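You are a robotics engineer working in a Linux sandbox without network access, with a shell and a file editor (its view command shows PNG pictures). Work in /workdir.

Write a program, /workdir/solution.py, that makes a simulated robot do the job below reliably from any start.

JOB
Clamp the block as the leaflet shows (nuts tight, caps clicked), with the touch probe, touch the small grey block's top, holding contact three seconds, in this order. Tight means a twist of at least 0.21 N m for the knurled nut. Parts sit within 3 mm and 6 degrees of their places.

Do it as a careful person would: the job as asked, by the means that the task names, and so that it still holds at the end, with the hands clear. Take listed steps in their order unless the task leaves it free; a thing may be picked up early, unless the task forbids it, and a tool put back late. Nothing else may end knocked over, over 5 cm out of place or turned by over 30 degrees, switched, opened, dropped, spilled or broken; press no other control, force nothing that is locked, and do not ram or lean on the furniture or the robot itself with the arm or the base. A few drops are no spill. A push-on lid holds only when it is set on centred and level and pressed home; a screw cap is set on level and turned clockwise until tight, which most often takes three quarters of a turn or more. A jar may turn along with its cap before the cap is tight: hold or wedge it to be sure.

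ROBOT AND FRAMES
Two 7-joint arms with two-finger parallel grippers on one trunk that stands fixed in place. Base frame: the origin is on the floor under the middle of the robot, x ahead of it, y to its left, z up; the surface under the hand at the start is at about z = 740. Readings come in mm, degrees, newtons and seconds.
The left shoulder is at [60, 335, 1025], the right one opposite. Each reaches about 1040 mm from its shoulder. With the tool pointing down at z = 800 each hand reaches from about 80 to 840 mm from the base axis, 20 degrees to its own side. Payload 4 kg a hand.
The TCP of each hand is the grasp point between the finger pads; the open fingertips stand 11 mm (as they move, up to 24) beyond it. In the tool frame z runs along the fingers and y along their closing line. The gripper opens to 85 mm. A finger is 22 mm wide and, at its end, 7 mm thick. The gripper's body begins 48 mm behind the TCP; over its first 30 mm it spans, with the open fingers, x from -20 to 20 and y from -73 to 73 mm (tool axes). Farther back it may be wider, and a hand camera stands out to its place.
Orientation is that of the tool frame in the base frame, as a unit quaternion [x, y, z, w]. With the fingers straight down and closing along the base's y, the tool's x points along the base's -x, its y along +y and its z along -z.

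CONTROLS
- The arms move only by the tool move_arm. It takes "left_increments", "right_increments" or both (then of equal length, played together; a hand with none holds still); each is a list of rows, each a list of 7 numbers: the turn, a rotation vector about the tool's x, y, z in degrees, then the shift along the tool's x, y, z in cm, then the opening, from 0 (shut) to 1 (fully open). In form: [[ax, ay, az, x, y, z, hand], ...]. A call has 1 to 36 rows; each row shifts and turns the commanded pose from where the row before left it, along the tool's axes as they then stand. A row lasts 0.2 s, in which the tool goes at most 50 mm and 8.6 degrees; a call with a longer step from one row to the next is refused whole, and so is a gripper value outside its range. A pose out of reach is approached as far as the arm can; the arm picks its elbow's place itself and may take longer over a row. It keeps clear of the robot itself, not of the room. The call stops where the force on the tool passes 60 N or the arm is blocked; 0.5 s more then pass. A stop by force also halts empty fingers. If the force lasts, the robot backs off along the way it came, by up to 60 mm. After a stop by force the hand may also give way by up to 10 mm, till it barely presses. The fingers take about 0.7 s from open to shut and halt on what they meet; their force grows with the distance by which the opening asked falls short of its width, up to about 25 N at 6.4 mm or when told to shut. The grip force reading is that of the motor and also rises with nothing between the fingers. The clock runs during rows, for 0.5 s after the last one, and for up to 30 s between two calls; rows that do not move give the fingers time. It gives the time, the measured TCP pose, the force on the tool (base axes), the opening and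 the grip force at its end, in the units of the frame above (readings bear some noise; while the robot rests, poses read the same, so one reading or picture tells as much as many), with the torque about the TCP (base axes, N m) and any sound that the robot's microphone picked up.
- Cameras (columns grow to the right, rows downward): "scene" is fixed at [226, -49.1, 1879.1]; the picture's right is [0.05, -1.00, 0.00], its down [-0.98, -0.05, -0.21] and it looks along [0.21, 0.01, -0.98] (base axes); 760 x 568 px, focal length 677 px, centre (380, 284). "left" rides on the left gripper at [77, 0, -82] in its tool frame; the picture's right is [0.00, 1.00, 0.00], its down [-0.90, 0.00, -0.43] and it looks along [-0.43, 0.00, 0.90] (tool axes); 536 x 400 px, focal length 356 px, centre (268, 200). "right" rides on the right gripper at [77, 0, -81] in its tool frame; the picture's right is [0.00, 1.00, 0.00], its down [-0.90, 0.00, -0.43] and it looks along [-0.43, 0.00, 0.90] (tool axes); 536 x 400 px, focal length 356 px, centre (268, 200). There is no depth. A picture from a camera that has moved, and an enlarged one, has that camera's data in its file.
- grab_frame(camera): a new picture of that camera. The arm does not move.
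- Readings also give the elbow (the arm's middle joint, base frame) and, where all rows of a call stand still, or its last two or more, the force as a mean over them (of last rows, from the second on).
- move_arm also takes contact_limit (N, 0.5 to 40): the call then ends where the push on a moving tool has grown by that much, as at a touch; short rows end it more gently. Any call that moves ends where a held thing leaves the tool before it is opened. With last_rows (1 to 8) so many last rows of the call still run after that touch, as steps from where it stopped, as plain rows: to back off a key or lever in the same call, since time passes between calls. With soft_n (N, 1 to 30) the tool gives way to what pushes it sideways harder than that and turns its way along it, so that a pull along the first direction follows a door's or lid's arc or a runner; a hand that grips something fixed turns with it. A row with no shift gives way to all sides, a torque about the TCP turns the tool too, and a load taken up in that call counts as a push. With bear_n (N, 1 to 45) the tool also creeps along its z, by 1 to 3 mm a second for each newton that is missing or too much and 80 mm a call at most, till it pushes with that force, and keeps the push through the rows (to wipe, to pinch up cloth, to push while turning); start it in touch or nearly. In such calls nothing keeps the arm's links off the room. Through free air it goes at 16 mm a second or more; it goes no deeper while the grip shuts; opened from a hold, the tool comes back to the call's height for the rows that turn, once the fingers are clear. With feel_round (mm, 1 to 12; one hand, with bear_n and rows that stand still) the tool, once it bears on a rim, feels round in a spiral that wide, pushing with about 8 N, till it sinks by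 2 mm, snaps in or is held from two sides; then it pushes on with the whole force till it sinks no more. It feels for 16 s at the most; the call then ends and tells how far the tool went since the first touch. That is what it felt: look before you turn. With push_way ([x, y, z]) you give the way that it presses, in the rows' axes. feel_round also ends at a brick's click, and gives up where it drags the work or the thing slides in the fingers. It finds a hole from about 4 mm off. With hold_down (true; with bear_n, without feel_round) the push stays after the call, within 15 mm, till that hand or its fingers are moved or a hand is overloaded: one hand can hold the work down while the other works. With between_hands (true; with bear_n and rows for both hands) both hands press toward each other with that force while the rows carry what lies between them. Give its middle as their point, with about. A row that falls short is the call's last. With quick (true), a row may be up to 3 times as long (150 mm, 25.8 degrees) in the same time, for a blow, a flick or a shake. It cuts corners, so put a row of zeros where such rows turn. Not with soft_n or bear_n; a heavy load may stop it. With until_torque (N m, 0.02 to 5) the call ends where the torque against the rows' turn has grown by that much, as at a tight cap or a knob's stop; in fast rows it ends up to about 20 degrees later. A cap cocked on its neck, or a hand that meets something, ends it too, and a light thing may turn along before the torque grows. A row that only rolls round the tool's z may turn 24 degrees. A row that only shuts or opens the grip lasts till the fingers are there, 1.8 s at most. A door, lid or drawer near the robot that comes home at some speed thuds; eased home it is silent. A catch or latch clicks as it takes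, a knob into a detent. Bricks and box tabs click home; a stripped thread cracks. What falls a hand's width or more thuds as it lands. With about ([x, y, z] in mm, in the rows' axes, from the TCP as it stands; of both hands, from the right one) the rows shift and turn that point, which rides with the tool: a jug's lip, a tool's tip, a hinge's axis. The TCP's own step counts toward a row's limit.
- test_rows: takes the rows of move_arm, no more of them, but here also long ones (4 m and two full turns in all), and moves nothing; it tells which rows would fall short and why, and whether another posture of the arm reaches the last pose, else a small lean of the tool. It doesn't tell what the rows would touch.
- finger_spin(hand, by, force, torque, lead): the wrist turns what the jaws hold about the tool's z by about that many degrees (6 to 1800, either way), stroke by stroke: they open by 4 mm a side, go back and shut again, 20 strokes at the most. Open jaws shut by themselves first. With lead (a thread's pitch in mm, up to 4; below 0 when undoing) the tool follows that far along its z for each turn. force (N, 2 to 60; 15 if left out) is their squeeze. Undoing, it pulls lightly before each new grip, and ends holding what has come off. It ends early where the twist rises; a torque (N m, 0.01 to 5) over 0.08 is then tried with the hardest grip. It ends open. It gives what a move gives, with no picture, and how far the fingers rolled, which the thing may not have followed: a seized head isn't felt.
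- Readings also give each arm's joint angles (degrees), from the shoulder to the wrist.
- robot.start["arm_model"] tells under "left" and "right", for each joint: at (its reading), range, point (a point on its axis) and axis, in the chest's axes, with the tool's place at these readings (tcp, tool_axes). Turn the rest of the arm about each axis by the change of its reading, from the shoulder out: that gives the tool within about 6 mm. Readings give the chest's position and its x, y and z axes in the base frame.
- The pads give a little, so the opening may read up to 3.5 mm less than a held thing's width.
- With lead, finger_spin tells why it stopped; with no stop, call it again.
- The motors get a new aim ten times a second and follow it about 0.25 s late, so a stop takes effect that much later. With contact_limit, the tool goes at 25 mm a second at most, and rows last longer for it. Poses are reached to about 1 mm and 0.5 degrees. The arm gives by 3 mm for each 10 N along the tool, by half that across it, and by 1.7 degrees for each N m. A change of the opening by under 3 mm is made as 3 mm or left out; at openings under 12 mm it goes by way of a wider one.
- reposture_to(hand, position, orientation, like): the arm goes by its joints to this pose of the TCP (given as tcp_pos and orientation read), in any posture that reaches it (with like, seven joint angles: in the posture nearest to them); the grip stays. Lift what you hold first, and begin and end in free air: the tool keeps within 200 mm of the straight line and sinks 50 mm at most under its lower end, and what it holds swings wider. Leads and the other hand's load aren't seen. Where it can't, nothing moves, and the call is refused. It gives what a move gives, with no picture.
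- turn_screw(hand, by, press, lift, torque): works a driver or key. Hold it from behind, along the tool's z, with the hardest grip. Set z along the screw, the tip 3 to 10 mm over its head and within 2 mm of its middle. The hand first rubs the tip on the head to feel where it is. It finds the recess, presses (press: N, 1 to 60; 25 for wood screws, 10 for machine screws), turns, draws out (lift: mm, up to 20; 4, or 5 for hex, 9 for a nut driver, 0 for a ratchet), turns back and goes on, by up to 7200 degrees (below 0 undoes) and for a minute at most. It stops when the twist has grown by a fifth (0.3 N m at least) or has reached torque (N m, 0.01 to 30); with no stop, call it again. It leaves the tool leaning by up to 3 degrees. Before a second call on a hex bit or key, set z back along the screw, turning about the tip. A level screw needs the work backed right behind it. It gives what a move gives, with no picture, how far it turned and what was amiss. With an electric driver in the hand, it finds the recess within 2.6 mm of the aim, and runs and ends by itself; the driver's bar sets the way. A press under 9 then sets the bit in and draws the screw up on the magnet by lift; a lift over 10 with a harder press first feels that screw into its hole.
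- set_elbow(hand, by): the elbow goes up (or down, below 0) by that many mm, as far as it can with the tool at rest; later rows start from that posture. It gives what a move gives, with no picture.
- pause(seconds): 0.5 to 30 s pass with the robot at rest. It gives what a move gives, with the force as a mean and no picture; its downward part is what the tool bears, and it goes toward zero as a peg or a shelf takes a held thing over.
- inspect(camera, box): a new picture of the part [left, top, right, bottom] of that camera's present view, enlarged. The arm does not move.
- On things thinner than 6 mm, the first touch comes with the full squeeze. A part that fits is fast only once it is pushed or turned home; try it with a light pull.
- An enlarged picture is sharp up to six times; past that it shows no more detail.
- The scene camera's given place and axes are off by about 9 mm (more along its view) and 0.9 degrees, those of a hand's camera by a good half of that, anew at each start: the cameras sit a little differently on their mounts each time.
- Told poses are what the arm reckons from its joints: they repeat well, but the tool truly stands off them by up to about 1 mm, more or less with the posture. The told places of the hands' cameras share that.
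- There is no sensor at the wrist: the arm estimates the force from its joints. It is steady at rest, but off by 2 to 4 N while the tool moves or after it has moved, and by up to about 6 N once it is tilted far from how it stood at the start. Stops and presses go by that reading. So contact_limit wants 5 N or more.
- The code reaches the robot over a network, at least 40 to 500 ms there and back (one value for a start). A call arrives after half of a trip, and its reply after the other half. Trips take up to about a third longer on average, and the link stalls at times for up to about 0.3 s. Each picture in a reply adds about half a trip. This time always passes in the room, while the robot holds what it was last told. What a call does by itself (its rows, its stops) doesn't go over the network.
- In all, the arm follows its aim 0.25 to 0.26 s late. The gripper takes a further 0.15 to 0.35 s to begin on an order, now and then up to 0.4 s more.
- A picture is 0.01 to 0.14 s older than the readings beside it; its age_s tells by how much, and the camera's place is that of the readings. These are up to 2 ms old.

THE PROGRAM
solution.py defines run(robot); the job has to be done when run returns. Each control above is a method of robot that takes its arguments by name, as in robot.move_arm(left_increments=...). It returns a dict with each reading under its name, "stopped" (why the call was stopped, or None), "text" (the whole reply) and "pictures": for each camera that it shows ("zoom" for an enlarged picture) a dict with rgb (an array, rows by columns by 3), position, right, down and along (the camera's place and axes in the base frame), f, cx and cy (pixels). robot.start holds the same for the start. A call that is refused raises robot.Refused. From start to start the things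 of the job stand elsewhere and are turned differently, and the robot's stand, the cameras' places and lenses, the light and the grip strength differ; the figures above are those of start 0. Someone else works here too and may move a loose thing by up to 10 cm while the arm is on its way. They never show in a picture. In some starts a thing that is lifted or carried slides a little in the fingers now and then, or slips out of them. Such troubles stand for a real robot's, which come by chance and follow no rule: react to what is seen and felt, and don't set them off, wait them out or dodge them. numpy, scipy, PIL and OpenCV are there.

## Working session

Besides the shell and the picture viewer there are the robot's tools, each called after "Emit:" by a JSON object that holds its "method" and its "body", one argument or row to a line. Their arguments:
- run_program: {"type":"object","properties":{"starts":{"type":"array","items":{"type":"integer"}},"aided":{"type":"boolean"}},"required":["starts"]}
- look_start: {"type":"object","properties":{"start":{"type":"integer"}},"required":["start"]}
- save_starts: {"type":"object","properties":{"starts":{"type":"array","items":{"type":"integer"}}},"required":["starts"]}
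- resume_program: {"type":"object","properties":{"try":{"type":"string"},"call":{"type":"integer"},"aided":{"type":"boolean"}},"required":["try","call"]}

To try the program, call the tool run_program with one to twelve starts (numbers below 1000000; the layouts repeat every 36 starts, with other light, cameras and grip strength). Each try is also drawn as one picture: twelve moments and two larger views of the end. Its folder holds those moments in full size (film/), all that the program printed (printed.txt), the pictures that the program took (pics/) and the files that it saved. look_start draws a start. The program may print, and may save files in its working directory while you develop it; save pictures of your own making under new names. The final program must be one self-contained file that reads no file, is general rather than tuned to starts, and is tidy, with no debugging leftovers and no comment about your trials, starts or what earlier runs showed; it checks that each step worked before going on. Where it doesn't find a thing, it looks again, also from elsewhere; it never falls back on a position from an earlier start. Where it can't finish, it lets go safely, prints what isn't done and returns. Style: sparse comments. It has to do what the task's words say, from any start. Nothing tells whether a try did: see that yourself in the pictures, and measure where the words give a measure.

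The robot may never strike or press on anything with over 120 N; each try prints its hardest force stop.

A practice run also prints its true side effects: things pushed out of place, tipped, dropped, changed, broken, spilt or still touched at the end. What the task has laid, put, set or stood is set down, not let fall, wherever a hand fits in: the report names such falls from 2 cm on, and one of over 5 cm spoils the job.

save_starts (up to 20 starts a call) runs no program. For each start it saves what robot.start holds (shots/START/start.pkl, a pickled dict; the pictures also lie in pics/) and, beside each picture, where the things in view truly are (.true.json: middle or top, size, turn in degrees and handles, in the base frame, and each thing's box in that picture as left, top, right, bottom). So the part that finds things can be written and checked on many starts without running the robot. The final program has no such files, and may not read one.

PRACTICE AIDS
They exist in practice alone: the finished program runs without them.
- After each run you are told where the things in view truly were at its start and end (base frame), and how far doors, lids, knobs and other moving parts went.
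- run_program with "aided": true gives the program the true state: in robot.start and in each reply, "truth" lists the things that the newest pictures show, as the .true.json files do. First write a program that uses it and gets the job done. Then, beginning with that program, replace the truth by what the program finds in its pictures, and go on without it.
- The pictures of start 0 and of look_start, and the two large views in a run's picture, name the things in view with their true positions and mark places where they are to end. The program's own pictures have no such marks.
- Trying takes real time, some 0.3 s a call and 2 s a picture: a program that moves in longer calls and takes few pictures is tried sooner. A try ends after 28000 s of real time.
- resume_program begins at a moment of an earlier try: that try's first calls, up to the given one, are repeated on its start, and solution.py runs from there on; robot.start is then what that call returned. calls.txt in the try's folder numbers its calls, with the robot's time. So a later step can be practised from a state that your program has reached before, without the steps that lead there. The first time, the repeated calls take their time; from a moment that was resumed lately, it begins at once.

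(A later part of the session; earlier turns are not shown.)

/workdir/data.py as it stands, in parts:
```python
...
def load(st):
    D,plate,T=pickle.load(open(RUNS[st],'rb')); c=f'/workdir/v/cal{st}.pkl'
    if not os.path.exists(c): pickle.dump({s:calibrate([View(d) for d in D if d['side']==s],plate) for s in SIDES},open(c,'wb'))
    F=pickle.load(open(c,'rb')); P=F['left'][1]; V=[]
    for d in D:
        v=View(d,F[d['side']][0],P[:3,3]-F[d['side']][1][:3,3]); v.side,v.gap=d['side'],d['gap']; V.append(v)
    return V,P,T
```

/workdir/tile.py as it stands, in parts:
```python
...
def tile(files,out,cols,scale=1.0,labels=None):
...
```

```bash
cd /workdir; cat src/d_arm.py dev.py data.py tile.py solution.py build.py
```

```text
# ---------------------------------------------------------------- arms

CAMERA_TILT = 25.55
MOUNT = pose((77.0, 0.0, -81.4), turn(Y, -CAMERA_TILT) @ turn(Z, 90))
FULL_GAP = 85.0
JOINT_MARGIN = np.array([[20, 10, 20, 16, 20, 8, 14], [20, 10, 20, 6, 20, 8, 14]])


def fingertip(gap):
    """How far the fingertips stand beyond the TCP at this opening."""
    return 24.4 - 57.15 + np.sqrt(57.15 ** 2 - (gap / 2 - 5.2) ** 2)


class Chain:
    """Forward and inverse kinematics of one arm."""

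    def __init__(self, start, side):
        model = start["arm_model"][side]
        chest = pose(start["chest position"], np.array(start["chest axes"]).T)
        self.rest = np.array(model["at"])
        self.limits = np.array(model["range"])
        self.points = apply(chest, model["point"])
        self.axes = np.array([unit(chest[:3, :3] @ a) for a in model["axis"]])
        tool = Rotation.from_matrix(np.array(model["tool_axes"]).T).as_matrix()
        self.tool = chest @ pose(model["tcp"], tool)
        self.cross = np.array([np.cross(np.eye(3), a) for a in self.axes])
        self.square = self.cross @ self.cross
        self.hand_length = np.linalg.norm(self.tool[:3, 3] - self.points[5])
        self.reach = np.linalg.norm(self.points[3] - self.points[1]) + np.linalg.norm(self.points[5] - self.points[3])

    def forward(self, joints):
        a = np.radians(joints - self.rest)[:, None, None]
        turns = np.eye(3) + np.sin(a) * self.cross + (1 - np.cos(a)) * self.square
        rot, shift, points, axes = np.eye(3), np.zeros(3), np.empty((7, 3)), np.empty((7, 3))
        for i, point in enumerate(self.points):
            points[i], axes[i] = rot @ point + shift, rot @ self.axes[i]
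            rot = rot @ turns[i]
            shift = points[i] - rot @ point
        return pose(shift, rot) @ self.tool, points, axes

    def solve(self, target, joints, swivel=None):
        """Joint angles near the given ones that reach target, or None; swivel is the wish for joint 3."""
        joints = np.array(joints, float)
        for _ in range(40):
            tool, points, axes = self.forward(joints)
            error = np.r_[(target[:3, 3] - tool[:3, 3]) / 300, np.radians(to_rotvec(target[:3, :3] @ tool[:3, :3].T))]
            jacobian = np.r_[np.cross(axes, tool[:3, 3] - points).T / 300, axes.T]
            if swivel is not None:
                jacobian = np.r_[jacobian, [[0, 0, 0.1, 0, 0, 0, 0]]]
                error = np.r_[error, 0.1 * np.radians(swivel - joints[2])]
            if np.abs(error).max() < 1e-3:
                return joints
            step = jacobian.T @ np.linalg.solve(jacobian @ jacobian.T + 2e-4 * np.eye(len(error)), error)
            joints += np.degrees(step) * min(1, 0.5 / np.abs(step).max())
        return None

    def comfortable(self, joints):
        return joints is not None and bool(np.all((joints > self.limits[:, 0] + JOINT_MARGIN[0])
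                                                  & (joints < self.limits[:, 1] - JOINT_MARGIN[1])))

    def posture(self, target):
        """The elbow-up joint angles for target, or None where it is out of easy reach."""
        wrist = target[:3, 3] - self.hand_length * target[:3, 2] - self.points[1]
        if not 270 < np.linalg.norm(wrist) < self.reach:
            return None
        base = self.rest[0] + self.axes[0, 2] * wrap(heading(wrist) - heading(np.cross(self.axes[1], Z)))
        joints = self.solve(target, [wrap(base), 30, 0, 80, 0, 60, 0], swivel=0)
        if joints is None:
            return None
        joints = wrap(joints)
        if abs(joints[4]) > 90:
            joints[4:] = wrap(joints[4] + 180), -joints[5], wrap(joints[6] + 180)
        return joints if self.comfortable(joints) else None

    def follows(self, joints, poses):
        """The joint angles after tracking poses from the given ones, or None."""
        for target in poses:
            joints = self.solve(target, joints)
            if joints is None or np.any((joints < self.limits[:, 0] + 4) | (joints > self.limits[:, 1] - 3)):
                return None
        return joints

    def elbow_lean(self, joints):
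        """How far the elbow is swung out of the upright plane through shoulder and wrist."""
        points = self.forward(joints)[1]
        line = unit(points[5] - points[1])
        elbow = points[3] - points[1]
        return angle(elbow - (elbow @ line) * line, Z - line[2] * line)


def waypoints(start, targets, step, degrees):
    path = [start]
    for target in targets:
        origin = path[-1]
        distance, rotation = apart(origin, target)
        count = max(1, int(np.ceil(max(distance / step, rotation / degrees))))
        path += [blend(origin, target, (i + 1) / count) for i in range(count)]
    return path


def looking(point, distance, yaw=0.0, lean=0.0):
    """The tool pose whose camera sees point from that distance, leaning toward the heading yaw."""
    rot = turn(Z, yaw) @ turn(Y, lean - CAMERA_TILT) @ downward(0) @ MOUNT[:3, :3]
    return pose(point - distance * rot[:, 2], rot) @ inverse(MOUNT)


class Arm:
    """One arm with its hand camera. Its poses are given in the frame that its pictures agree on."""

    def __init__(self, robot, side):
        self.robot, self.side = robot, side
        self.sign = 1 if side == "left" else -1
        self.chain = Chain(robot.start, side)
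        self.lens = robot.start["pictures"][side]
        self.fix, self.shift, self.offsets = np.eye(4), np.zeros(3), []
        self.read(robot.start)
        self.told_aim = self.told.copy()
        self.opening = min(self.gap, FULL_GAP)
        self.settled = True

    def read(self, reply):
        def get(name):
            return np.array(reply[f"{self.side}_{name}"], float)
        self.reply = reply
        self.told = pose(get("tcp_pos"), Rotation.from_quat(get("orientation")).as_matrix())
        self.force, self.torque = get("contact_force"), get("ft_torque")
        self.gap, self.joints = float(get("finger_gap")), get("joint angles")
        return reply

    @property
    def offset(self):
        return self.shift + (np.mean(self.offsets[-30:], 0) if self.offsets else 0)

    @property
    def now(self):
        return shifted(self.told, self.offset)

    @property
    def aim(self):
        return shifted(self.told_aim, self.offset)

    def resync(self):
        self.told_aim = self.told.copy()

    def on_track(self):
        distance, rotation = apart(self.told, self.told_aim)
        return distance < 2.5 and rotation < 0.9

    def glide(self, *targets, step=45.0, degrees=8.0, gap=None, rest=0, **options):
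        """Moves in straight lines through targets; returns why it was stopped, or None."""
        if gap is not None:
            self.opening = float(np.clip(gap, 0, FULL_GAP))
        path = waypoints(self.aim, targets or [self.aim], step, degrees)
        path += [path[-1]] * rest
        steps = [inverse(a) @ b for a, b in zip(path, path[1:])]
        rows = [[*map(float, to_rotvec(m[:3, :3])), *map(float, m[:3, 3] / 10), self.opening / FULL_GAP] for m in steps]
        for first in range(0, len(rows), 36):
            reply = self.read(self.robot.move_arm(**{f"{self.side}_increments": rows[first:first + 36]}, **options))
            self.told_aim = shifted(path[min(first + 36, len(rows))], -self.offset)
            self.settled = rest > 0
            if reply["stopped"]:
                self.resync()
                return reply["stopped"]
        return None

    def reposture(self, target):
        joints = self.chain.posture(target)
        if joints is None:
            return False
        told = shifted(target, -self.offset)
        try:
            self.read(self.robot.reposture_to(
                hand=self.side, position=told[:3, 3].tolist(), like=joints.tolist(),
                orientation=Rotation.from_matrix(told[:3, :3]).as_quat().tolist()))
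        except self.robot.Refused:
            return False
        self.told_aim, self.settled = told, False
        if self.on_track():
            return True
        self.resync()
        return False

    def fly(self, target):
        """Goes to target through free air, by the joints where a straight line will not do."""
        joints = self.chain.follows(self.joints, waypoints(self.now, [target], 80, 20)[1:])
        if joints is not None and self.chain.elbow_lean(joints) < 25 and abs(joints[4]) < 110:
            if self.glide(target, rest=1) is None and self.on_track():
                return True
            self.resync()
        return self.reposture(target)

    def camera(self, tool=None):
        """A blank view from the hand's camera, for telling what would be seen where."""
        told = shifted(self.now if tool is None else tool, -self.shift) @ MOUNT
        blank = dict(self.lens, position=told[:3, 3], right=told[:3, 0], down=told[:3, 1], along=told[:3, 2])
        return View(blank, self.fix, self.shift)

    def look(self, point=None, radius=0.0):
        """A picture from the hand's camera, enlarged round point if one is given."""
        if not self.settled:
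            self.glide(rest=1)
        if point is None:
            picture = self.robot.grab_frame(camera=self.side)["pictures"][self.side]
        else:
            whole = self.camera()
            half = np.clip(radius * whole.scale(point) / whole.size[1], 1 / 12, 0.5) * whole.size
            middle = np.clip(whole.project(point), half, whole.size - half)
            box = [int(round(v)) for v in (*(middle - half), *(middle + half))]
            picture = self.robot.inspect(camera=self.side, box=box)["pictures"]["zoom"]
        view = View(picture, self.fix, self.shift)
        view.side, view.gap = self.side, self.gap
        self.offsets.append((view.told @ inverse(MOUNT))[:3, 3] - self.told[:3, 3])
        return view

import sys,pickle,time
from sol import *
np.set_printoptions(precision=2,suppress=True,linewidth=170)
def keep(name,obj): pickle.dump(obj,open(name+'.pkl','wb'))
class A0:
    def __init__(s,robot,side):
        s.r=robot;s.side=side;s.ch=Chain(robot.start,side);s.upd(robot.start);s.aim=s.now.copy();s.g=min(1,s.gap/85)
    def upd(s,o):
        s.o=o;s.now=pose(o[s.side+'_tcp_pos'],Rotation.from_quat(o[s.side+'_orientation']).as_matrix());s.gap=o[s.side+'_finger_gap'];s.f=np.array(o[s.side+'_contact_force']);s.q=np.array(o[s.side+'_joint angles']);return o
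    def go(s,T,g=None,step=45,tn=8,hold=0,**kw):
        if g is not None:s.g=g
        d,a=apart(s.aim,T);n=max(1,int(np.ceil(max(d/step,a/tn))))
        P=[blend(s.aim,T,i/n) for i in range(n+1)]+[T]*hold;rows=[]
        for a,b in zip(P,P[1:]):
            m=inverse(a)@b;rows.append([float(v) for v in (*to_rotvec(m[:3,:3]),*m[:3,3]/10,s.g)])
        for i in range(0,len(rows),36):o=s.upd(s.r.move_arm(**{s.side+'_increments':rows[i:i+36]},**kw))
        s.aim=T.copy() if not o['stopped'] else s.now.copy()
        return o
    def rep(s,T):
        q=s.ch.solve(T,[0,20,0,90,0,60,0],0)
        o=s.upd(s.r.reposture_to(hand=s.side,position=[float(v) for v in T[:3,3]],orientation=[float(v) for v in Rotation.from_matrix(T[:3,:3]).as_quat()],like=[float(v) for v in q]));s.aim=T.copy();return o
    def err(s): return np.r_[s.now[:3,3]-s.aim[:3,3],to_rotvec(s.now[:3,:3]@s.aim[:3,:3].T)]
    def zoom(s,P,half):
        pic=dict(position=(s.now@MOUNT)[:3,3],right=(s.now@MOUNT)[:3,0],down=(s.now@MOUNT)[:3,1],along=(s.now@MOUNT)[:3,2],f=s.r.start['pictures'][s.side]['f'],cx=268,cy=200,rgb=np.zeros((400,536,3)))
        v=View(pic);u=v.project(P);h=half*v.scale(np.array(P));w=h*1.34
        return s.r.inspect(camera=s.side,box=[int(max(0,u[0]-w)),int(max(0,u[1]-h)),int(min(536,u[0]+w)),int(min(400,u[1]+h))])['pictures']['zoom']
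def looking(t,d,yaw,lean):
    R=turn(Z,yaw)@turn(Y,lean-CAMERA_TILT)@downward(0); C=R@MOUNT[:3,:3]
    return pose(np.array(t)-d*C[:,2],C)@inverse(MOUNT)
def truth(o):
    T=o['truth']; return T['things'] if isinstance(T,dict) else T
def pack(v): return dict(rgb=v.rgb.astype(np.uint8),position=v.told[:3,3],right=v.told[:3,0],down=v.told[:3,1],along=v.told[:3,2],f=v.f,cx=v.centre[0]+.5,cy=v.centre[1]+.5,side=v.side,gap=v.gap)
class Spy:
    def __init__(s,robot): s._r=robot; s.start=robot.start; s.Refused=robot.Refused; s.truth={}; s.note(robot.start)
    def note(s,o):
        if 'truth' in o:
            for t in truth(o): s.truth[(t['name'],tuple(t['centre']))]=t
    def __getattr__(s,n):
        def call(**kw):
            o=getattr(s._r,n)(**kw); s.note(o); return o
        return call
import os; os.environ['OPENBLAS_NUM_THREADS']='1'
from dev import *
import glob
from tile import tile
RUNS={int(f.split('start')[1].split('/')[0]):f for f in sorted(glob.glob('/workdir/runs/01[23]_start*/survey.pkl'))}
def load(st):
    D,plate,T=pickle.load(open(RUNS[st],'rb')); c=f'/workdir/v/cal{st}.pkl'
    if not os.path.exists(c): pickle.dump({s:calibrate([View(d) for d in D if d['side']==s],plate) for s in SIDES},open(c,'wb'))
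    F=pickle.load(open(c,'rb')); P=F['left'][1]; V=[]
    for d in D:
        v=View(d,F[d['side']][0],P[:3,3]-F[d['side']][1][:3,3]); v.side,v.gap=d['side'],d['gap']; V.append(v)
    return V,P,T
import sys,cv2,numpy as np
def tile(files,out,cols,scale=1.0,labels=None):
    ims=[cv2.imread(f) if isinstance(f,str) else f for f in files]
    h=max(i.shape[0] for i in ims);w=max(i.shape[1] for i in ims)
    rows=(len(ims)+cols-1)//cols
    T=np.zeros((rows*h,cols*w,3),np.uint8)
    for k,i in enumerate(ims):
        i=i.copy()
        if labels: cv2.putText(i,str(labels[k]),(4,20),0,0.7,(0,0,255),2)
        T[k//cols*h:k//cols*h+i.shape[0],k%cols*w:k%cols*w+i.shape[1]]=i
    if scale!=1: T=cv2.resize(T,None,fx=scale,fy=scale,interpolation=cv2.INTER_AREA if scale<1 else cv2.INTER_CUBIC)
    cv2.imwrite(out,T)
if __name__=='__main__':
    tile(sys.argv[4:],sys.argv[1],int(sys.argv[2]),float(sys.argv[3]))
import os; os.environ['OPENBLAS_NUM_THREADS']='1'
import sys; sys.path.insert(0,'/workdir')
from dev import *
def run(robot):
    robot=Spy(robot)
    sys.stdout=open('log.txt','w'); t0=time.time()
    A={s:Arm(robot,s) for s in SIDES}
    def park(a): return a.fly(looking(np.array([400,480*a.sign,740]),420,0,20))
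    print(park(A['right']))
    a=A['left']; print(a.fly(looking(np.array([520,80,740]),420,0,0)))
    v=a.look(); D=[pack(v)]; plate,sc=find_plate(v); print(plate[:3,3],sc); C=plate[:3,3]
    for side in SIDES:
        a=A[side]; sg=a.sign
        st=[((-190,60),450,0,25.5),((0,0),280,-75,25.5),((0,0),280,75,25.5),((0,0),280,0,-15),((70,40),400,0,0),((180,110),410,0,-10),((180,330),410,0,-10),((50,300),400,0,0),((-70,300),400,0,10),((-200,300),440,0,25.5)]
        if side=='right': st=[((-70,70),400,0,5)]+st
        for (dx,dy),d,yaw,lean in st:
            for back in (0,40,80,120):
                T=looking(C+[dx-back*.5,sg*(dy+back*.5),0],d,yaw*sg,lean)
                if a.chain.posture(T) is not None: break
            else: print('skip',dx,dy,yaw,lean); continue
            ok=a.fly(T); v=a.look(); D.append(pack(v))
            print(side,dx,dy,yaw,lean,back,ok,a.joints,round(a.chain.elbow_lean(a.joints)),a.reply['time'],round(time.time()-t0))
        if side=='left': park(a)
    keep('survey',(D,plate,list(robot.truth.values())))
import glob,sys
src=''.join(open(f).read() for f in sorted(glob.glob('/workdir/src/*.py')))
open('/workdir/sol.py','w').write(src)
```

View /workdir/v/a.png

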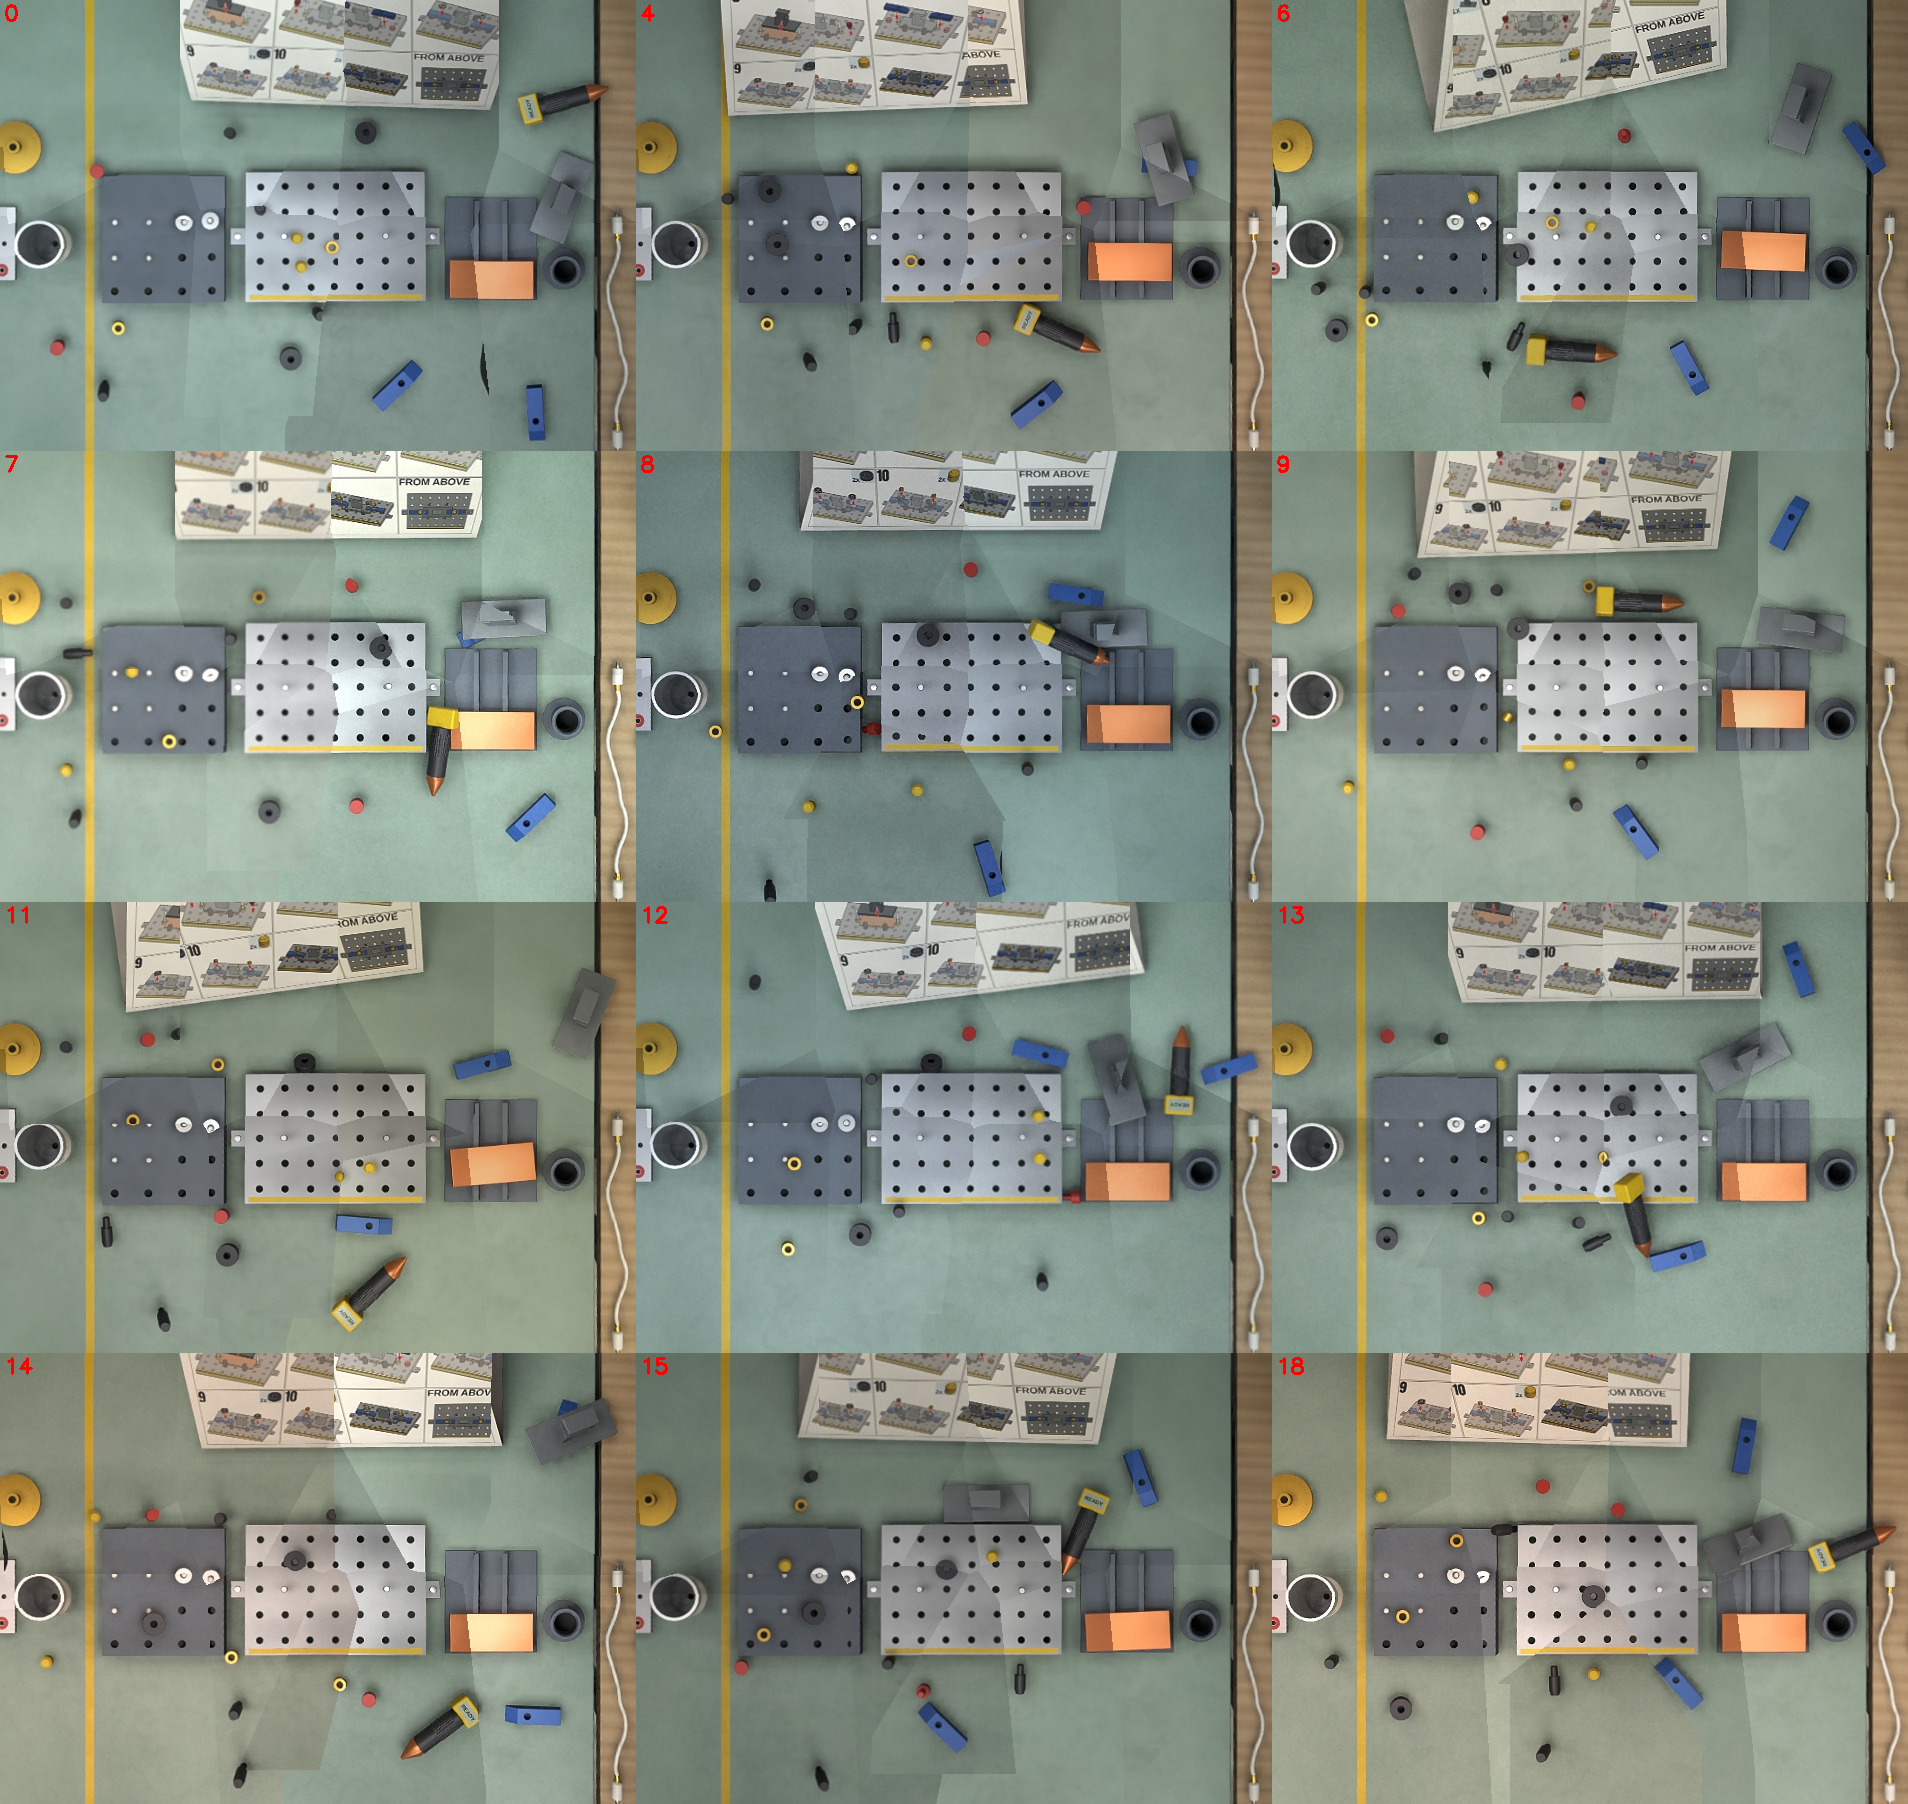

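View /workdir/v/b.png

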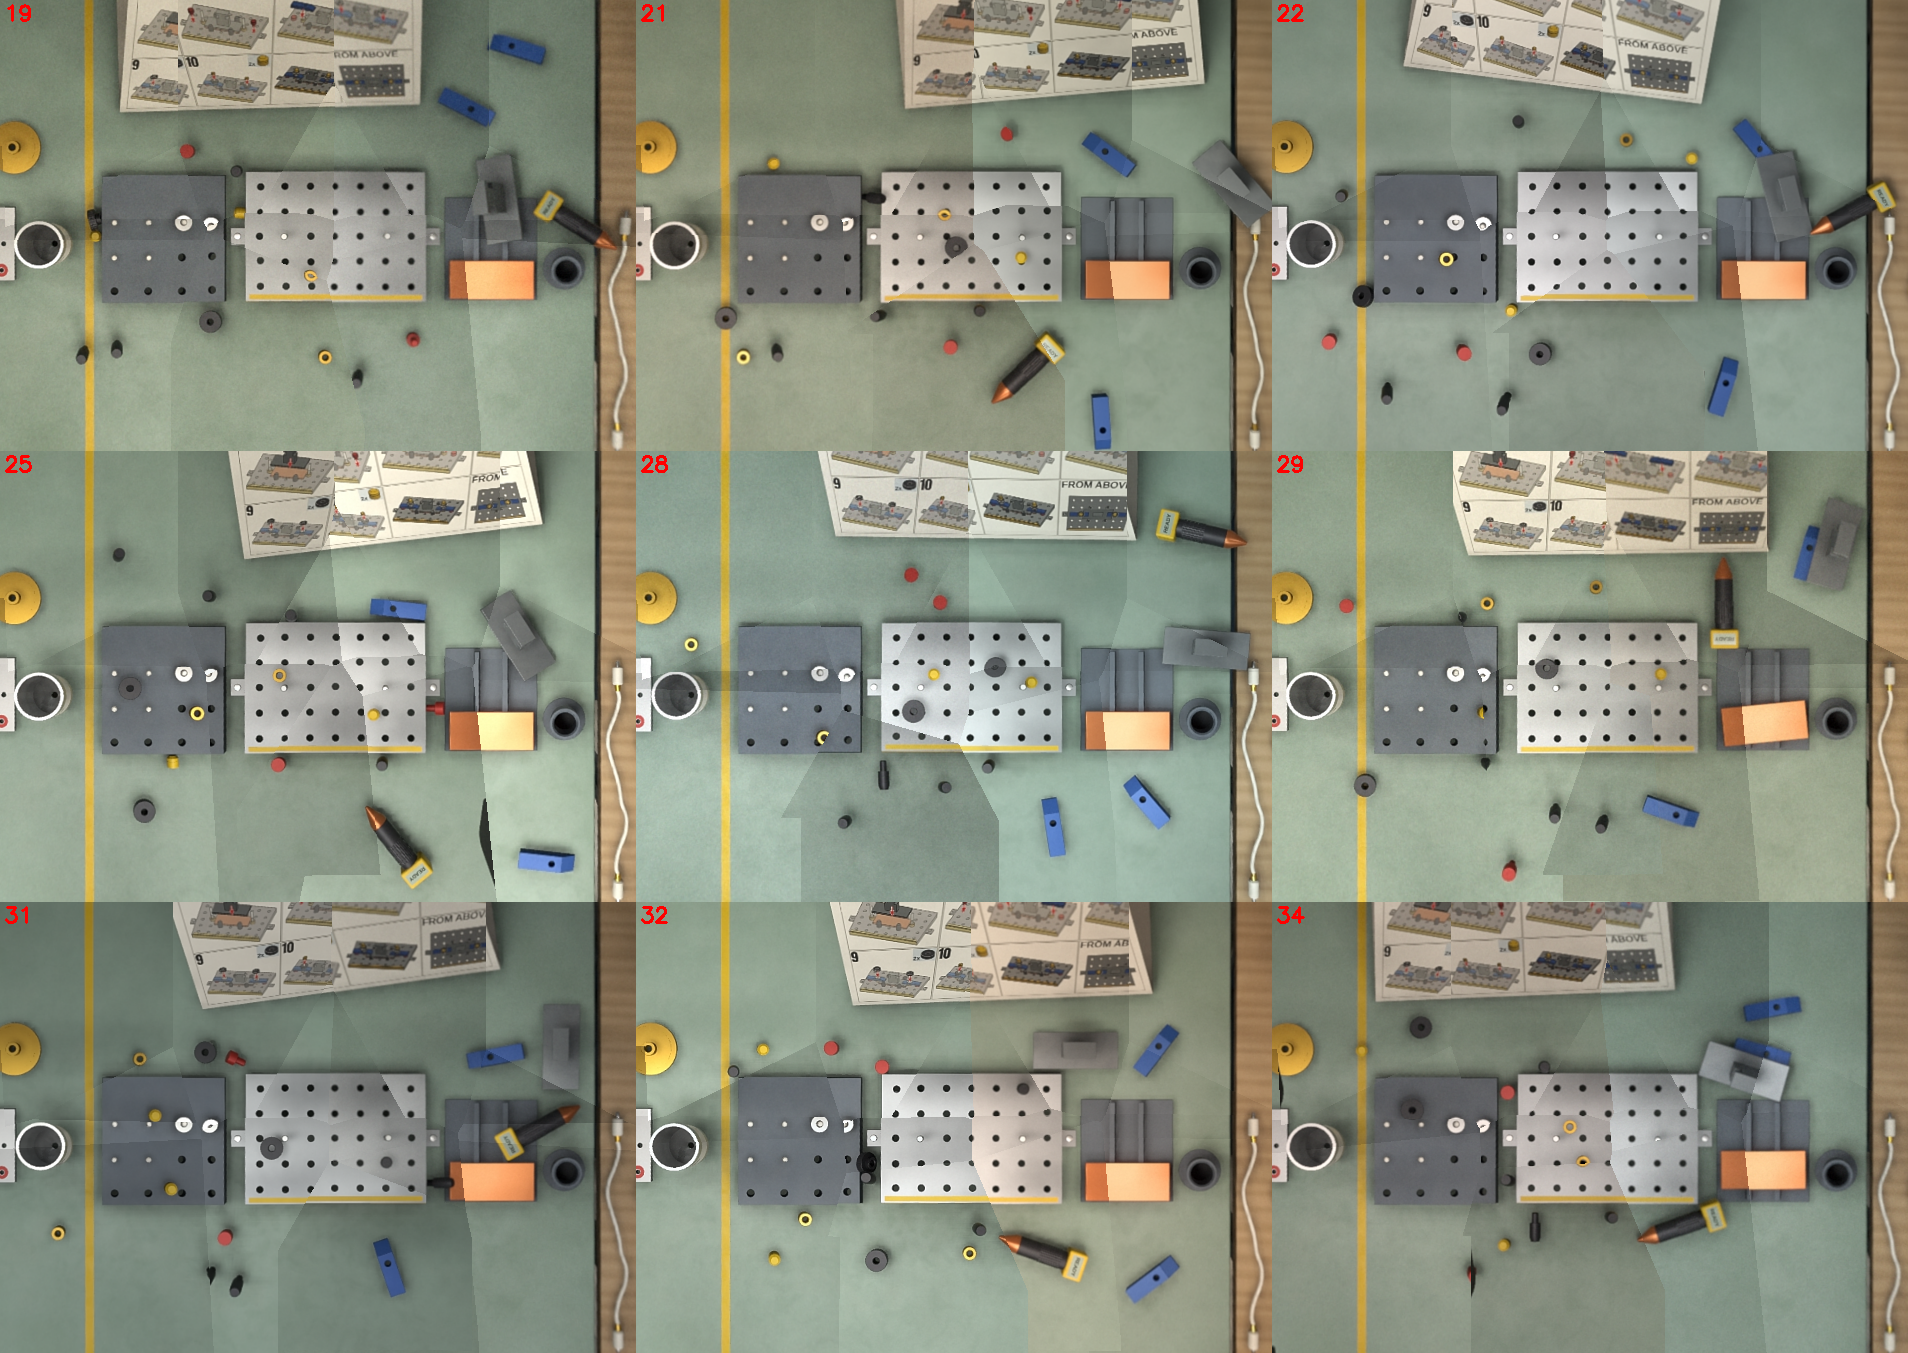

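```bash
cd /workdir
python3 -c "
from dev import *
for st in (6,19):
    D=pickle.load(open(f'runs/009_start{st}/data.pkl','rb'))
    print(st,len(D),type(D))
    for d in D:
        if isinstance(d,tuple) and len(d)==4: print(d[0],d[1],np.round(d[3]),round(d[2]['f']),np.round(d[2]['along'],2),round(np.linalg.norm(np.array(d[2]['position'])-d[3])))
D=pickle.load(open('runs/010_start6/data.pkl','rb'))
for d in D: print([ (round(x['f']),np.round(x['along'],2)) if isinstance(x,dict) else x for x in d])
print(pickle.load(open('v/fix6.pkl','rb')))
" | cut -c1-150 | head -120; python3 -c "
import json;T=json.load(open('shots/1/pics/000_scene.true.json'));print(json.dumps(T)[:1500])"
```

```text
6 32 <class 'list'>
locating pin left [362. 248. 760.] 1870 [-0.02 -0.01 -1.  ] 249
locating pin left [362. 248. 760.] 1766 [ 0.19 -0.85 -0.5 ] 237
locating pin left [405. 207. 748.] 1849 [-0.03 -0.01 -1.  ] 248
locating pin left [405. 207. 748.] 1780 [ 0.19 -0.85 -0.5 ] 238
locating pin left [405. 207. 748.] 1889 [-0.7  -0.46 -0.55] 251
brass bush left [563. 157. 764.] 3236 [-0.02 -0.01 -1.  ] 244
brass bush left [563. 157. 764.] 3233 [ 0.19 -0.85 -0.5 ] 244
thick washer left [564. 251. 767.] 2738 [-0.03 -0.01 -1.  ] 243
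thick washer left [564. 251. 767.] 2765 [ 0.19 -0.85 -0.49] 244
heel post left [320. 119. 753.] 2578 [-0.02 -0.01 -1.  ] 252
heel post left [320. 119. 753.] 2385 [ 0.19 -0.85 -0.49] 234
knurled nut left [413. 458. 748.] 2296 [-0.02 -0.01 -1.  ] 245
knurled nut left [413. 458. 748.] 2260 [ 0.19 -0.85 -0.5 ] 239
spatter cap left [558. 104. 766.] 3533 [-0.03 -0.01 -1.  ] 245
spatter cap left [558. 104. 766.] 3468 [ 0.19 -0.85 -0.49] 244
stud left [545. 150. 788.] 1087 [-0.02 -0.01 -1.  ] 245
stud left [545. 150. 788.] 1072 [ 0.19 -0.85 -0.5 ] 244
stud left [545. 150. 788.] 1129 [-0.7  -0.46 -0.55] 255
copper chill plate right [ 524. -138.  755.] 757 [-0.  0. -1.] 249
copper chill plate right [ 524. -138.  755.] 757 [ 0.15  0.85 -0.5 ] 250
copper chill plate right [ 524. -138.  755.] 754 [-0.71  0.41 -0.57] 249
small strap clamp right [ 668. -279.  746.] 1109 [-0.  0. -1.] 250
small strap clamp right [ 668. -279.  746.] 1104 [ 0.15  0.85 -0.5 ] 249
small strap clamp right [ 668. -279.  746.] 1047 [-0.35  0.77 -0.54] 235
19 33 <class 'list'>
locating pin left [687. 117. 760.] 1873 [ 0.02 -0.02 -1.  ] 253
locating pin left [687. 117. 760.] 1750 [-0.04 -0.88 -0.48] 234
brass bush left [426.  -5. 746.] 3289 [ 0.02 -0.03 -1.  ] 252
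brass bush left [426.  -5. 746.] 3815 [-0.04 -0.88 -0.48] 286
thick washer left [614. 151. 767.] 2847 [ 0.02 -0.02 -1.  ] 251
thick washer left [614. 151. 767.] 2805 [-0.04 -0.88 -0.48] 248
heel post left [713. 184. 753.] 2542 [ 0.02 -0.03 -1.  ] 254
heel post left [713. 184. 753.] 2296 [-0.04 -0.88 -0.48] 229
knurled nut left [476. 154. 748.] 2326 [ 0.03 -0.02 -1.  ] 249
knurled nut left [476. 154. 748.] 2588 [-0.04 -0.88 -0.48] 275
spatter cap left [628. 114. 748.] 3533 [ 0.02 -0.02 -1.  ] 251
spatter cap left [628. 114. 748.] 3468 [-0.04 -0.88 -0.48] 245
spatter cap left [628. 114. 748.] 3468 [-0.49 -0.69 -0.53] 241
stud left [595.  50. 788.] 1121 [ 0.01 -0.07 -1.  ] 258
stud left [595.  50. 788.] 943 [ 0.47 -0.76 -0.44] 216
stud left [595.  50. 788.] 1112 [-0.49 -0.69 -0.53] 255
copper chill plate right [ 535. -238.  755.] 757 [ 0.  0. -1.] 249
copper chill plate right [ 535. -238.  755.] 757 [ 0.15  0.85 -0.5 ] 249
copper chill plate right [ 535. -238.  755.] 757 [-0.71  0.41 -0.58] 249
small grey block right [ 647. -243.  781.] 757 [-0.  0. -1.] 250
small grey block right [ 647. -243.  781.] 757 [ 0.15  0.85 -0.5 ] 249
small grey block right [ 647. -243.  781.] 707 [-0.44  0.71 -0.54] 234
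heel post right [ 450. -129.  753.] 2588 [-0.    0.04 -1.  ] 278
heel post right [ 450. -129.  753.] 1547 [ 0.52  0.71 -0.48] 164
heel post right [ 450. -129.  753.] 2190 [-0.44  0.71 -0.54] 241
['cal', 'left', (356, array([-0., -0., -1.]))]
['cal', 'left', (356, array([-0., -0., -1.]))]
['cal', 'left', (356, array([ 0.  ,  0.43, -0.9 ]))]
['cal', 'left', (356, array([-0.73,  0.11, -0.68]))]
['cal', 'left', (356, array([-0.04, -0.46, -0.89]))]
['cal', 'left', (356, array([ 0.37, -0.1 , -0.92]))]
['cal', 'right', (356, array([ 0.,  0., -1.]))]
['cal', 'right', (356, array([ 0.,  0., -1.]))]
['cal', 'right', (356, array([-0.  ,  0.43, -0.9 ]))]
['cal', 'right', (356, array([-0.57,  0.32, -0.76]))]
['cal', 'right', (356, array([-0.6 ,  0.25, -0.76]))]
['cal', 'right', (356, array([-0.58,  0.24, -0.78]))]
['probe', 'right', (1024, array([-0.78,  0.37, -0.51])), (400, 120, 755)]
['probe', 'right', (749, array([-0.54,  0.45, -0.71])), (400, 120, 755)]
['probe', 'right', (694, array([-0.77,  0.1 , -0.63])), (400, 120, 755)]
['probe', 'right', (684, array([-0.76,  0.02, -0.65])), (400, 120, 755)]
['block', 'right', (996, array([-0., -0., -1.])), (724, -190, 771)]
['block', 'right', (968, array([-0.27,  0.54, -0.79])), (724, -190, 771)]
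['block', 'right', (968, array([-0.28,  0.54, -0.79])), (724, -190, 771)]
['block', 'right', (962, array([-0.29,  0.54, -0.8 ])), (724, -190, 771)]
['strap', 'right', (1502, array([ 0., -0., -1.])), (359, -36, 746)]
['strap', 'right', (1499, array([-0.55,  0.45, -0.7 ])), (359, -36, 746)]
['strap', 'right', (1392, array([-0.8 , -0.14, -0.58])), (359, -36, 746)]
['strap', 'right', (1396, array([-0.41, -0.49, -0.77])), (359, -36, 746)]
['hand', 'right', (356, array([-0.  ,  1.  , -0.09])), array([[  0.98,  -0.17,   0.04, 523.5 ],
       [ -0.17,  -0.98,  -0.04, 165.4 ],
       [  0.04,   0.03,  -1.  , 898.2 ],
       [  0.  ,   0.  ,   0.  ,   1.  ]]), 85.1]
['handz', 'right', (1156, array([-0.  ,  1.  , -0.09])), array([[  0.98,  -0.17,   0.04, 523.5 ],
       [ -0.17,  -0.98,  -0.04, 165.4 ],
       [  0.04,   0.03,  -1.  , 898.2 ],
       [  0.  ,   0.  ,   0.  ,   1.  ]]), 85.1]
['own', 'left', (356, array([-0.39,  0.04, -0.92])), array([[  0.98,  -0.17,   0.04, 523.5 ],
       [ -0.17,  -0.98,  -0.04, 165.4 ],
       [  0.04,   0.03,  -1.  , 898.2 ],
       [  0.  ,   0.  ,   0.  ,   1.  ]]), 85.1]
['hand', 'right', (356, array([-0.  ,  1.  , -0.09])), array([[  0.18,   0.98,   0.04, 523.5 ],
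       [  0.98,  -0.17,  -0.04, 165.2 ],
       [ -0.03,   0.04,  -1.  , 897.9 ],
       [  0.  ,   0.  ,   0.  ,   1.  ]]), 85.1]
['handz', 'right', (1156, array([-0.  ,  1.  , -0.09])), array([[  0.18,   0.98,   0.04, 523.5 ],
       [  0.98,  -0.17,  -0.04, 165.2 ],
       [ -0.03,   0.04,  -1.  , 897.9 ],
       [  0.  ,   0.  ,   0.  ,   1.  ]]), 85.1]
['own', 'left', (356, array([-0.04, -0.46, -0.89])), array([[  0.18,   0.98,   0.04, 523.5 ],
       [  0.98,  -0.17,  -0.04, 165.2 ],
       [ -0.03,   0.04,  -1.  , 897.9 ],
       [  0.  ,   0.  ,   0.  ,   1.  ]]), 85.1]
['hand', 'right', (356, array([-0.  ,  1.  , -0.09])), array([[  0.18,   0.98,   0.04, 523.5 ],
       [  0.98,  -0.17,  -0.04, 165.2 ],
       [ -0.03,   0.04,  -1.  , 897.9 ],
       [  0.  ,   0.  ,   0.  ,   1.  ]]), 38.8]
['handz', 'right', (1156, array([-0.  ,  1.  , -0.09])), array([[  0.18,   0.98,   0.04, 523.5 ],
       [  0.98,  -0.17,  -0.04, 165.2 ],
       [ -0.03,   0.04,  -1.  , 897.9 ],
       [  0.  ,   0.  ,   0.  ,   1.  ]]), 38.8]
['own', 'left', (356, array([-0.04, -0.46, -0.89])), array([[  0.18,   0.98,   0.04, 523.5 ],
       [  0.98,  -0.17,  -0.04, 165.2 ],
       [ -0.03,   0.04,  -1.  , 897.9 ],
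       [  0.  ,   0.  ,   0.  ,   1.  ]]), 38.8]
['hand', 'right', (356, array([-0.  ,  1.  , -0.09])), array([[  0.18,   0.98,   0.04, 523.5 ],
       [  0.98,  -0.17,  -0.04, 165.2 ],
       [ -0.03,   0.04,  -1.  , 897.9 ],
       [  0.  ,   0.  ,   0.  ,   1.  ]]), 16.7]
['handz', 'right', (1156, array([-0.  ,  1.  , -0.09])), array([[  0.18,   0.98,   0.04, 523.5 ],
       [  0.98,  -0.17,  -0.04, 165.2 ],
       [ -0.03,   0.04,  -1.  , 897.9 ],
       [  0.  ,   0.  ,   0.  ,   1.  ]]), 16.7]
['own', 'left', (356, array([-0.04, -0.46, -0.89])), array([[  0.18,   0.98,   0.04, 523.5 ],
{"time_s": 0.0, "things": [{"name": "locating pin", "centre": [695.0, 253.0, 760.0], "size": [16.0, 16.0, 41.0], "yaw": 62.0, "tilt": 0, "foot_top_z": [740.0, 781.0], "box": [259, 412, 272, 429]}, {"name": "locating pin", "centre": [732.0, 293.0, 760.0], "size": [16.0, 16.0, 41.0], "yaw": -40.0, "tilt": 0, "foot_top_z": [740.0, 781.0], "box": [223, 427, 237, 443]}, {"name": "locating pin", "centre": [421.0, 228.0, 760.0], "size": [16.0, 16.0, 41.0], "yaw": 123.0, "tilt": 0, "foot_top_z": [740.0, 781.0], "box": [437, 465, 450, 482]}, {"name": "locating pin", "centre": [828.0, 292.0, 760.0], "size": [16.0, 16.0, 41.0], "yaw": 136.0, "tilt": 0, "foot_top_z": [740.0, 781.0], "box": [168, 403, 182, 420]}, {"name": "copper chill plate", "centre": [540.0, -135.0, 755.0], "size": [120.0, 52.0, 6.0], "yaw": -91.0, "tilt": 0, "foot_top_z": [752.0, 758.0], "box": [420, 234, 465, 290]}, {"name": "small grey block", "centre": [690.0, -138.0, 773.0], "size": [120.0, 52.0, 62.0], "yaw": 116.0, "tilt": 3, "foot_top_z": [740.0, 806.0], "box": [355, 211, 386, 268]}, {"name": "heel post", "centre": [482.0, 85.0, 753.0], "size": [19.0, 19.0, 27.0], "yaw": 85.0, "tilt": 0, "foot_top_z": [740.0, 767.0], "box":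 [429, 368, 442, 383]}, {"name": "brass bush", "centre": [483.0, 271.0, 746.0], "size": [18.0, 17.0, 11.0], "yaw": 148.0, "tilt": 0, "foot_top_z": [740.0, 751.0], "box": [385, 482, 398, 496]}, {"name": "small strap clamp", "centre": [445.0, -6.0, 746.0], "size": [78.0, 22.0, 12.0], "yaw": -10
```

```bash
cd /workdir; cat > t7.py <<'E'
from dev import *
from tile import tile
ims=[]
D6=pickle.load(open('runs/009_start6/data.pkl','rb'));D19=pickle.load(open('runs/009_start19/data.pkl','rb'))
print(pickle.load(open('v/fix6.pkl','rb')))
for D,idx in ((D6,None),(D19,None)):
    for i,d in enumerate(D): print(i,d[0],end=' | ')
    print()
def it(D): return [d for d in D if isinstance(d,tuple) and len(d)==4]
a,b=it(D6),it(D19)
for d in (a[1],a[3],a[6],a[8],a[10],b[7],a[12],b[9],a[14],b[11],a[16],b[15]):
    ims.append(np.ascontiguousarray(d[2]['rgb'][...,::-1]))
tile(ims,'v/a.png',4,0.9)
E
python3 t7.py
```

```text
{'left': (array([[ 1.  , -0.  , -0.01, -0.03],
       [ 0.  ,  1.  ,  0.  , -0.77],
       [ 0.01, -0.  ,  1.  , -8.86],
       [ 0.  ,  0.  ,  0.  ,  1.  ]]), array([[  1.  ,   0.  ,   0.  , 544.4 ],
       [ -0.  ,   1.  ,   0.  ,  79.6 ],
       [  0.  ,   0.  ,   1.  , 758.16],
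       [  0.  ,   0.  ,   0.  ,   1.  ]])), 'right': (array([[ 1.  ,  0.  , -0.  ,  2.48],
       [-0.  ,  1.  , -0.  ,  0.25],
       [ 0.  ,  0.  ,  1.  , -2.32],
       [ 0.  ,  0.  ,  0.  ,  1.  ]]), array([[  1.  ,   0.  ,   0.  , 544.94],
       [ -0.  ,   1.  ,   0.  ,  80.07],
       [  0.  ,   0.  ,   1.  , 757.05],
       [  0.  ,   0.  ,   0.  ,   1.  ]]))}
0 cal | 1 cal | 2 cal | 3 cal | 4 locating pin | 5 locating pin | 6 locating pin | 7 locating pin | 8 locating pin | 9 brass bush | 10 brass bush | 11 thick washer | 12 thick washer | 13 heel post | 14 heel post | 15 knurled nut | 16 knurled nut | 17 spatter cap | 18 spatter cap | 19 stud | 20 stud | 21 stud | 22 cal | 23 cal | 24 cal | 25 cal | 26 copper chill plate | 27 copper chill plate | 28 copper chill plate | 29 small strap clamp | 30 small strap clamp | 31 small strap clamp | 
0 cal | 1 cal | 2 cal | 3 cal | 4 locating pin | 5 locating pin | 6 brass bush | 7 brass bush | 8 thick washer | 9 thick washer | 10 heel post | 11 heel post | 12 knurled nut | 13 knurled nut | 14 spatter cap | 15 spatter cap | 16 spatter cap | 17 stud | 18 stud | 19 stud | 20 cal | 21 cal | 22 cal | 23 cal | 24 copper chill plate | 25 copper chill plate | 26 copper chill plate | 27 small grey block | 28 small grey block | 29 small grey block | 30 heel post | 31 heel post | 32 heel post | 
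```

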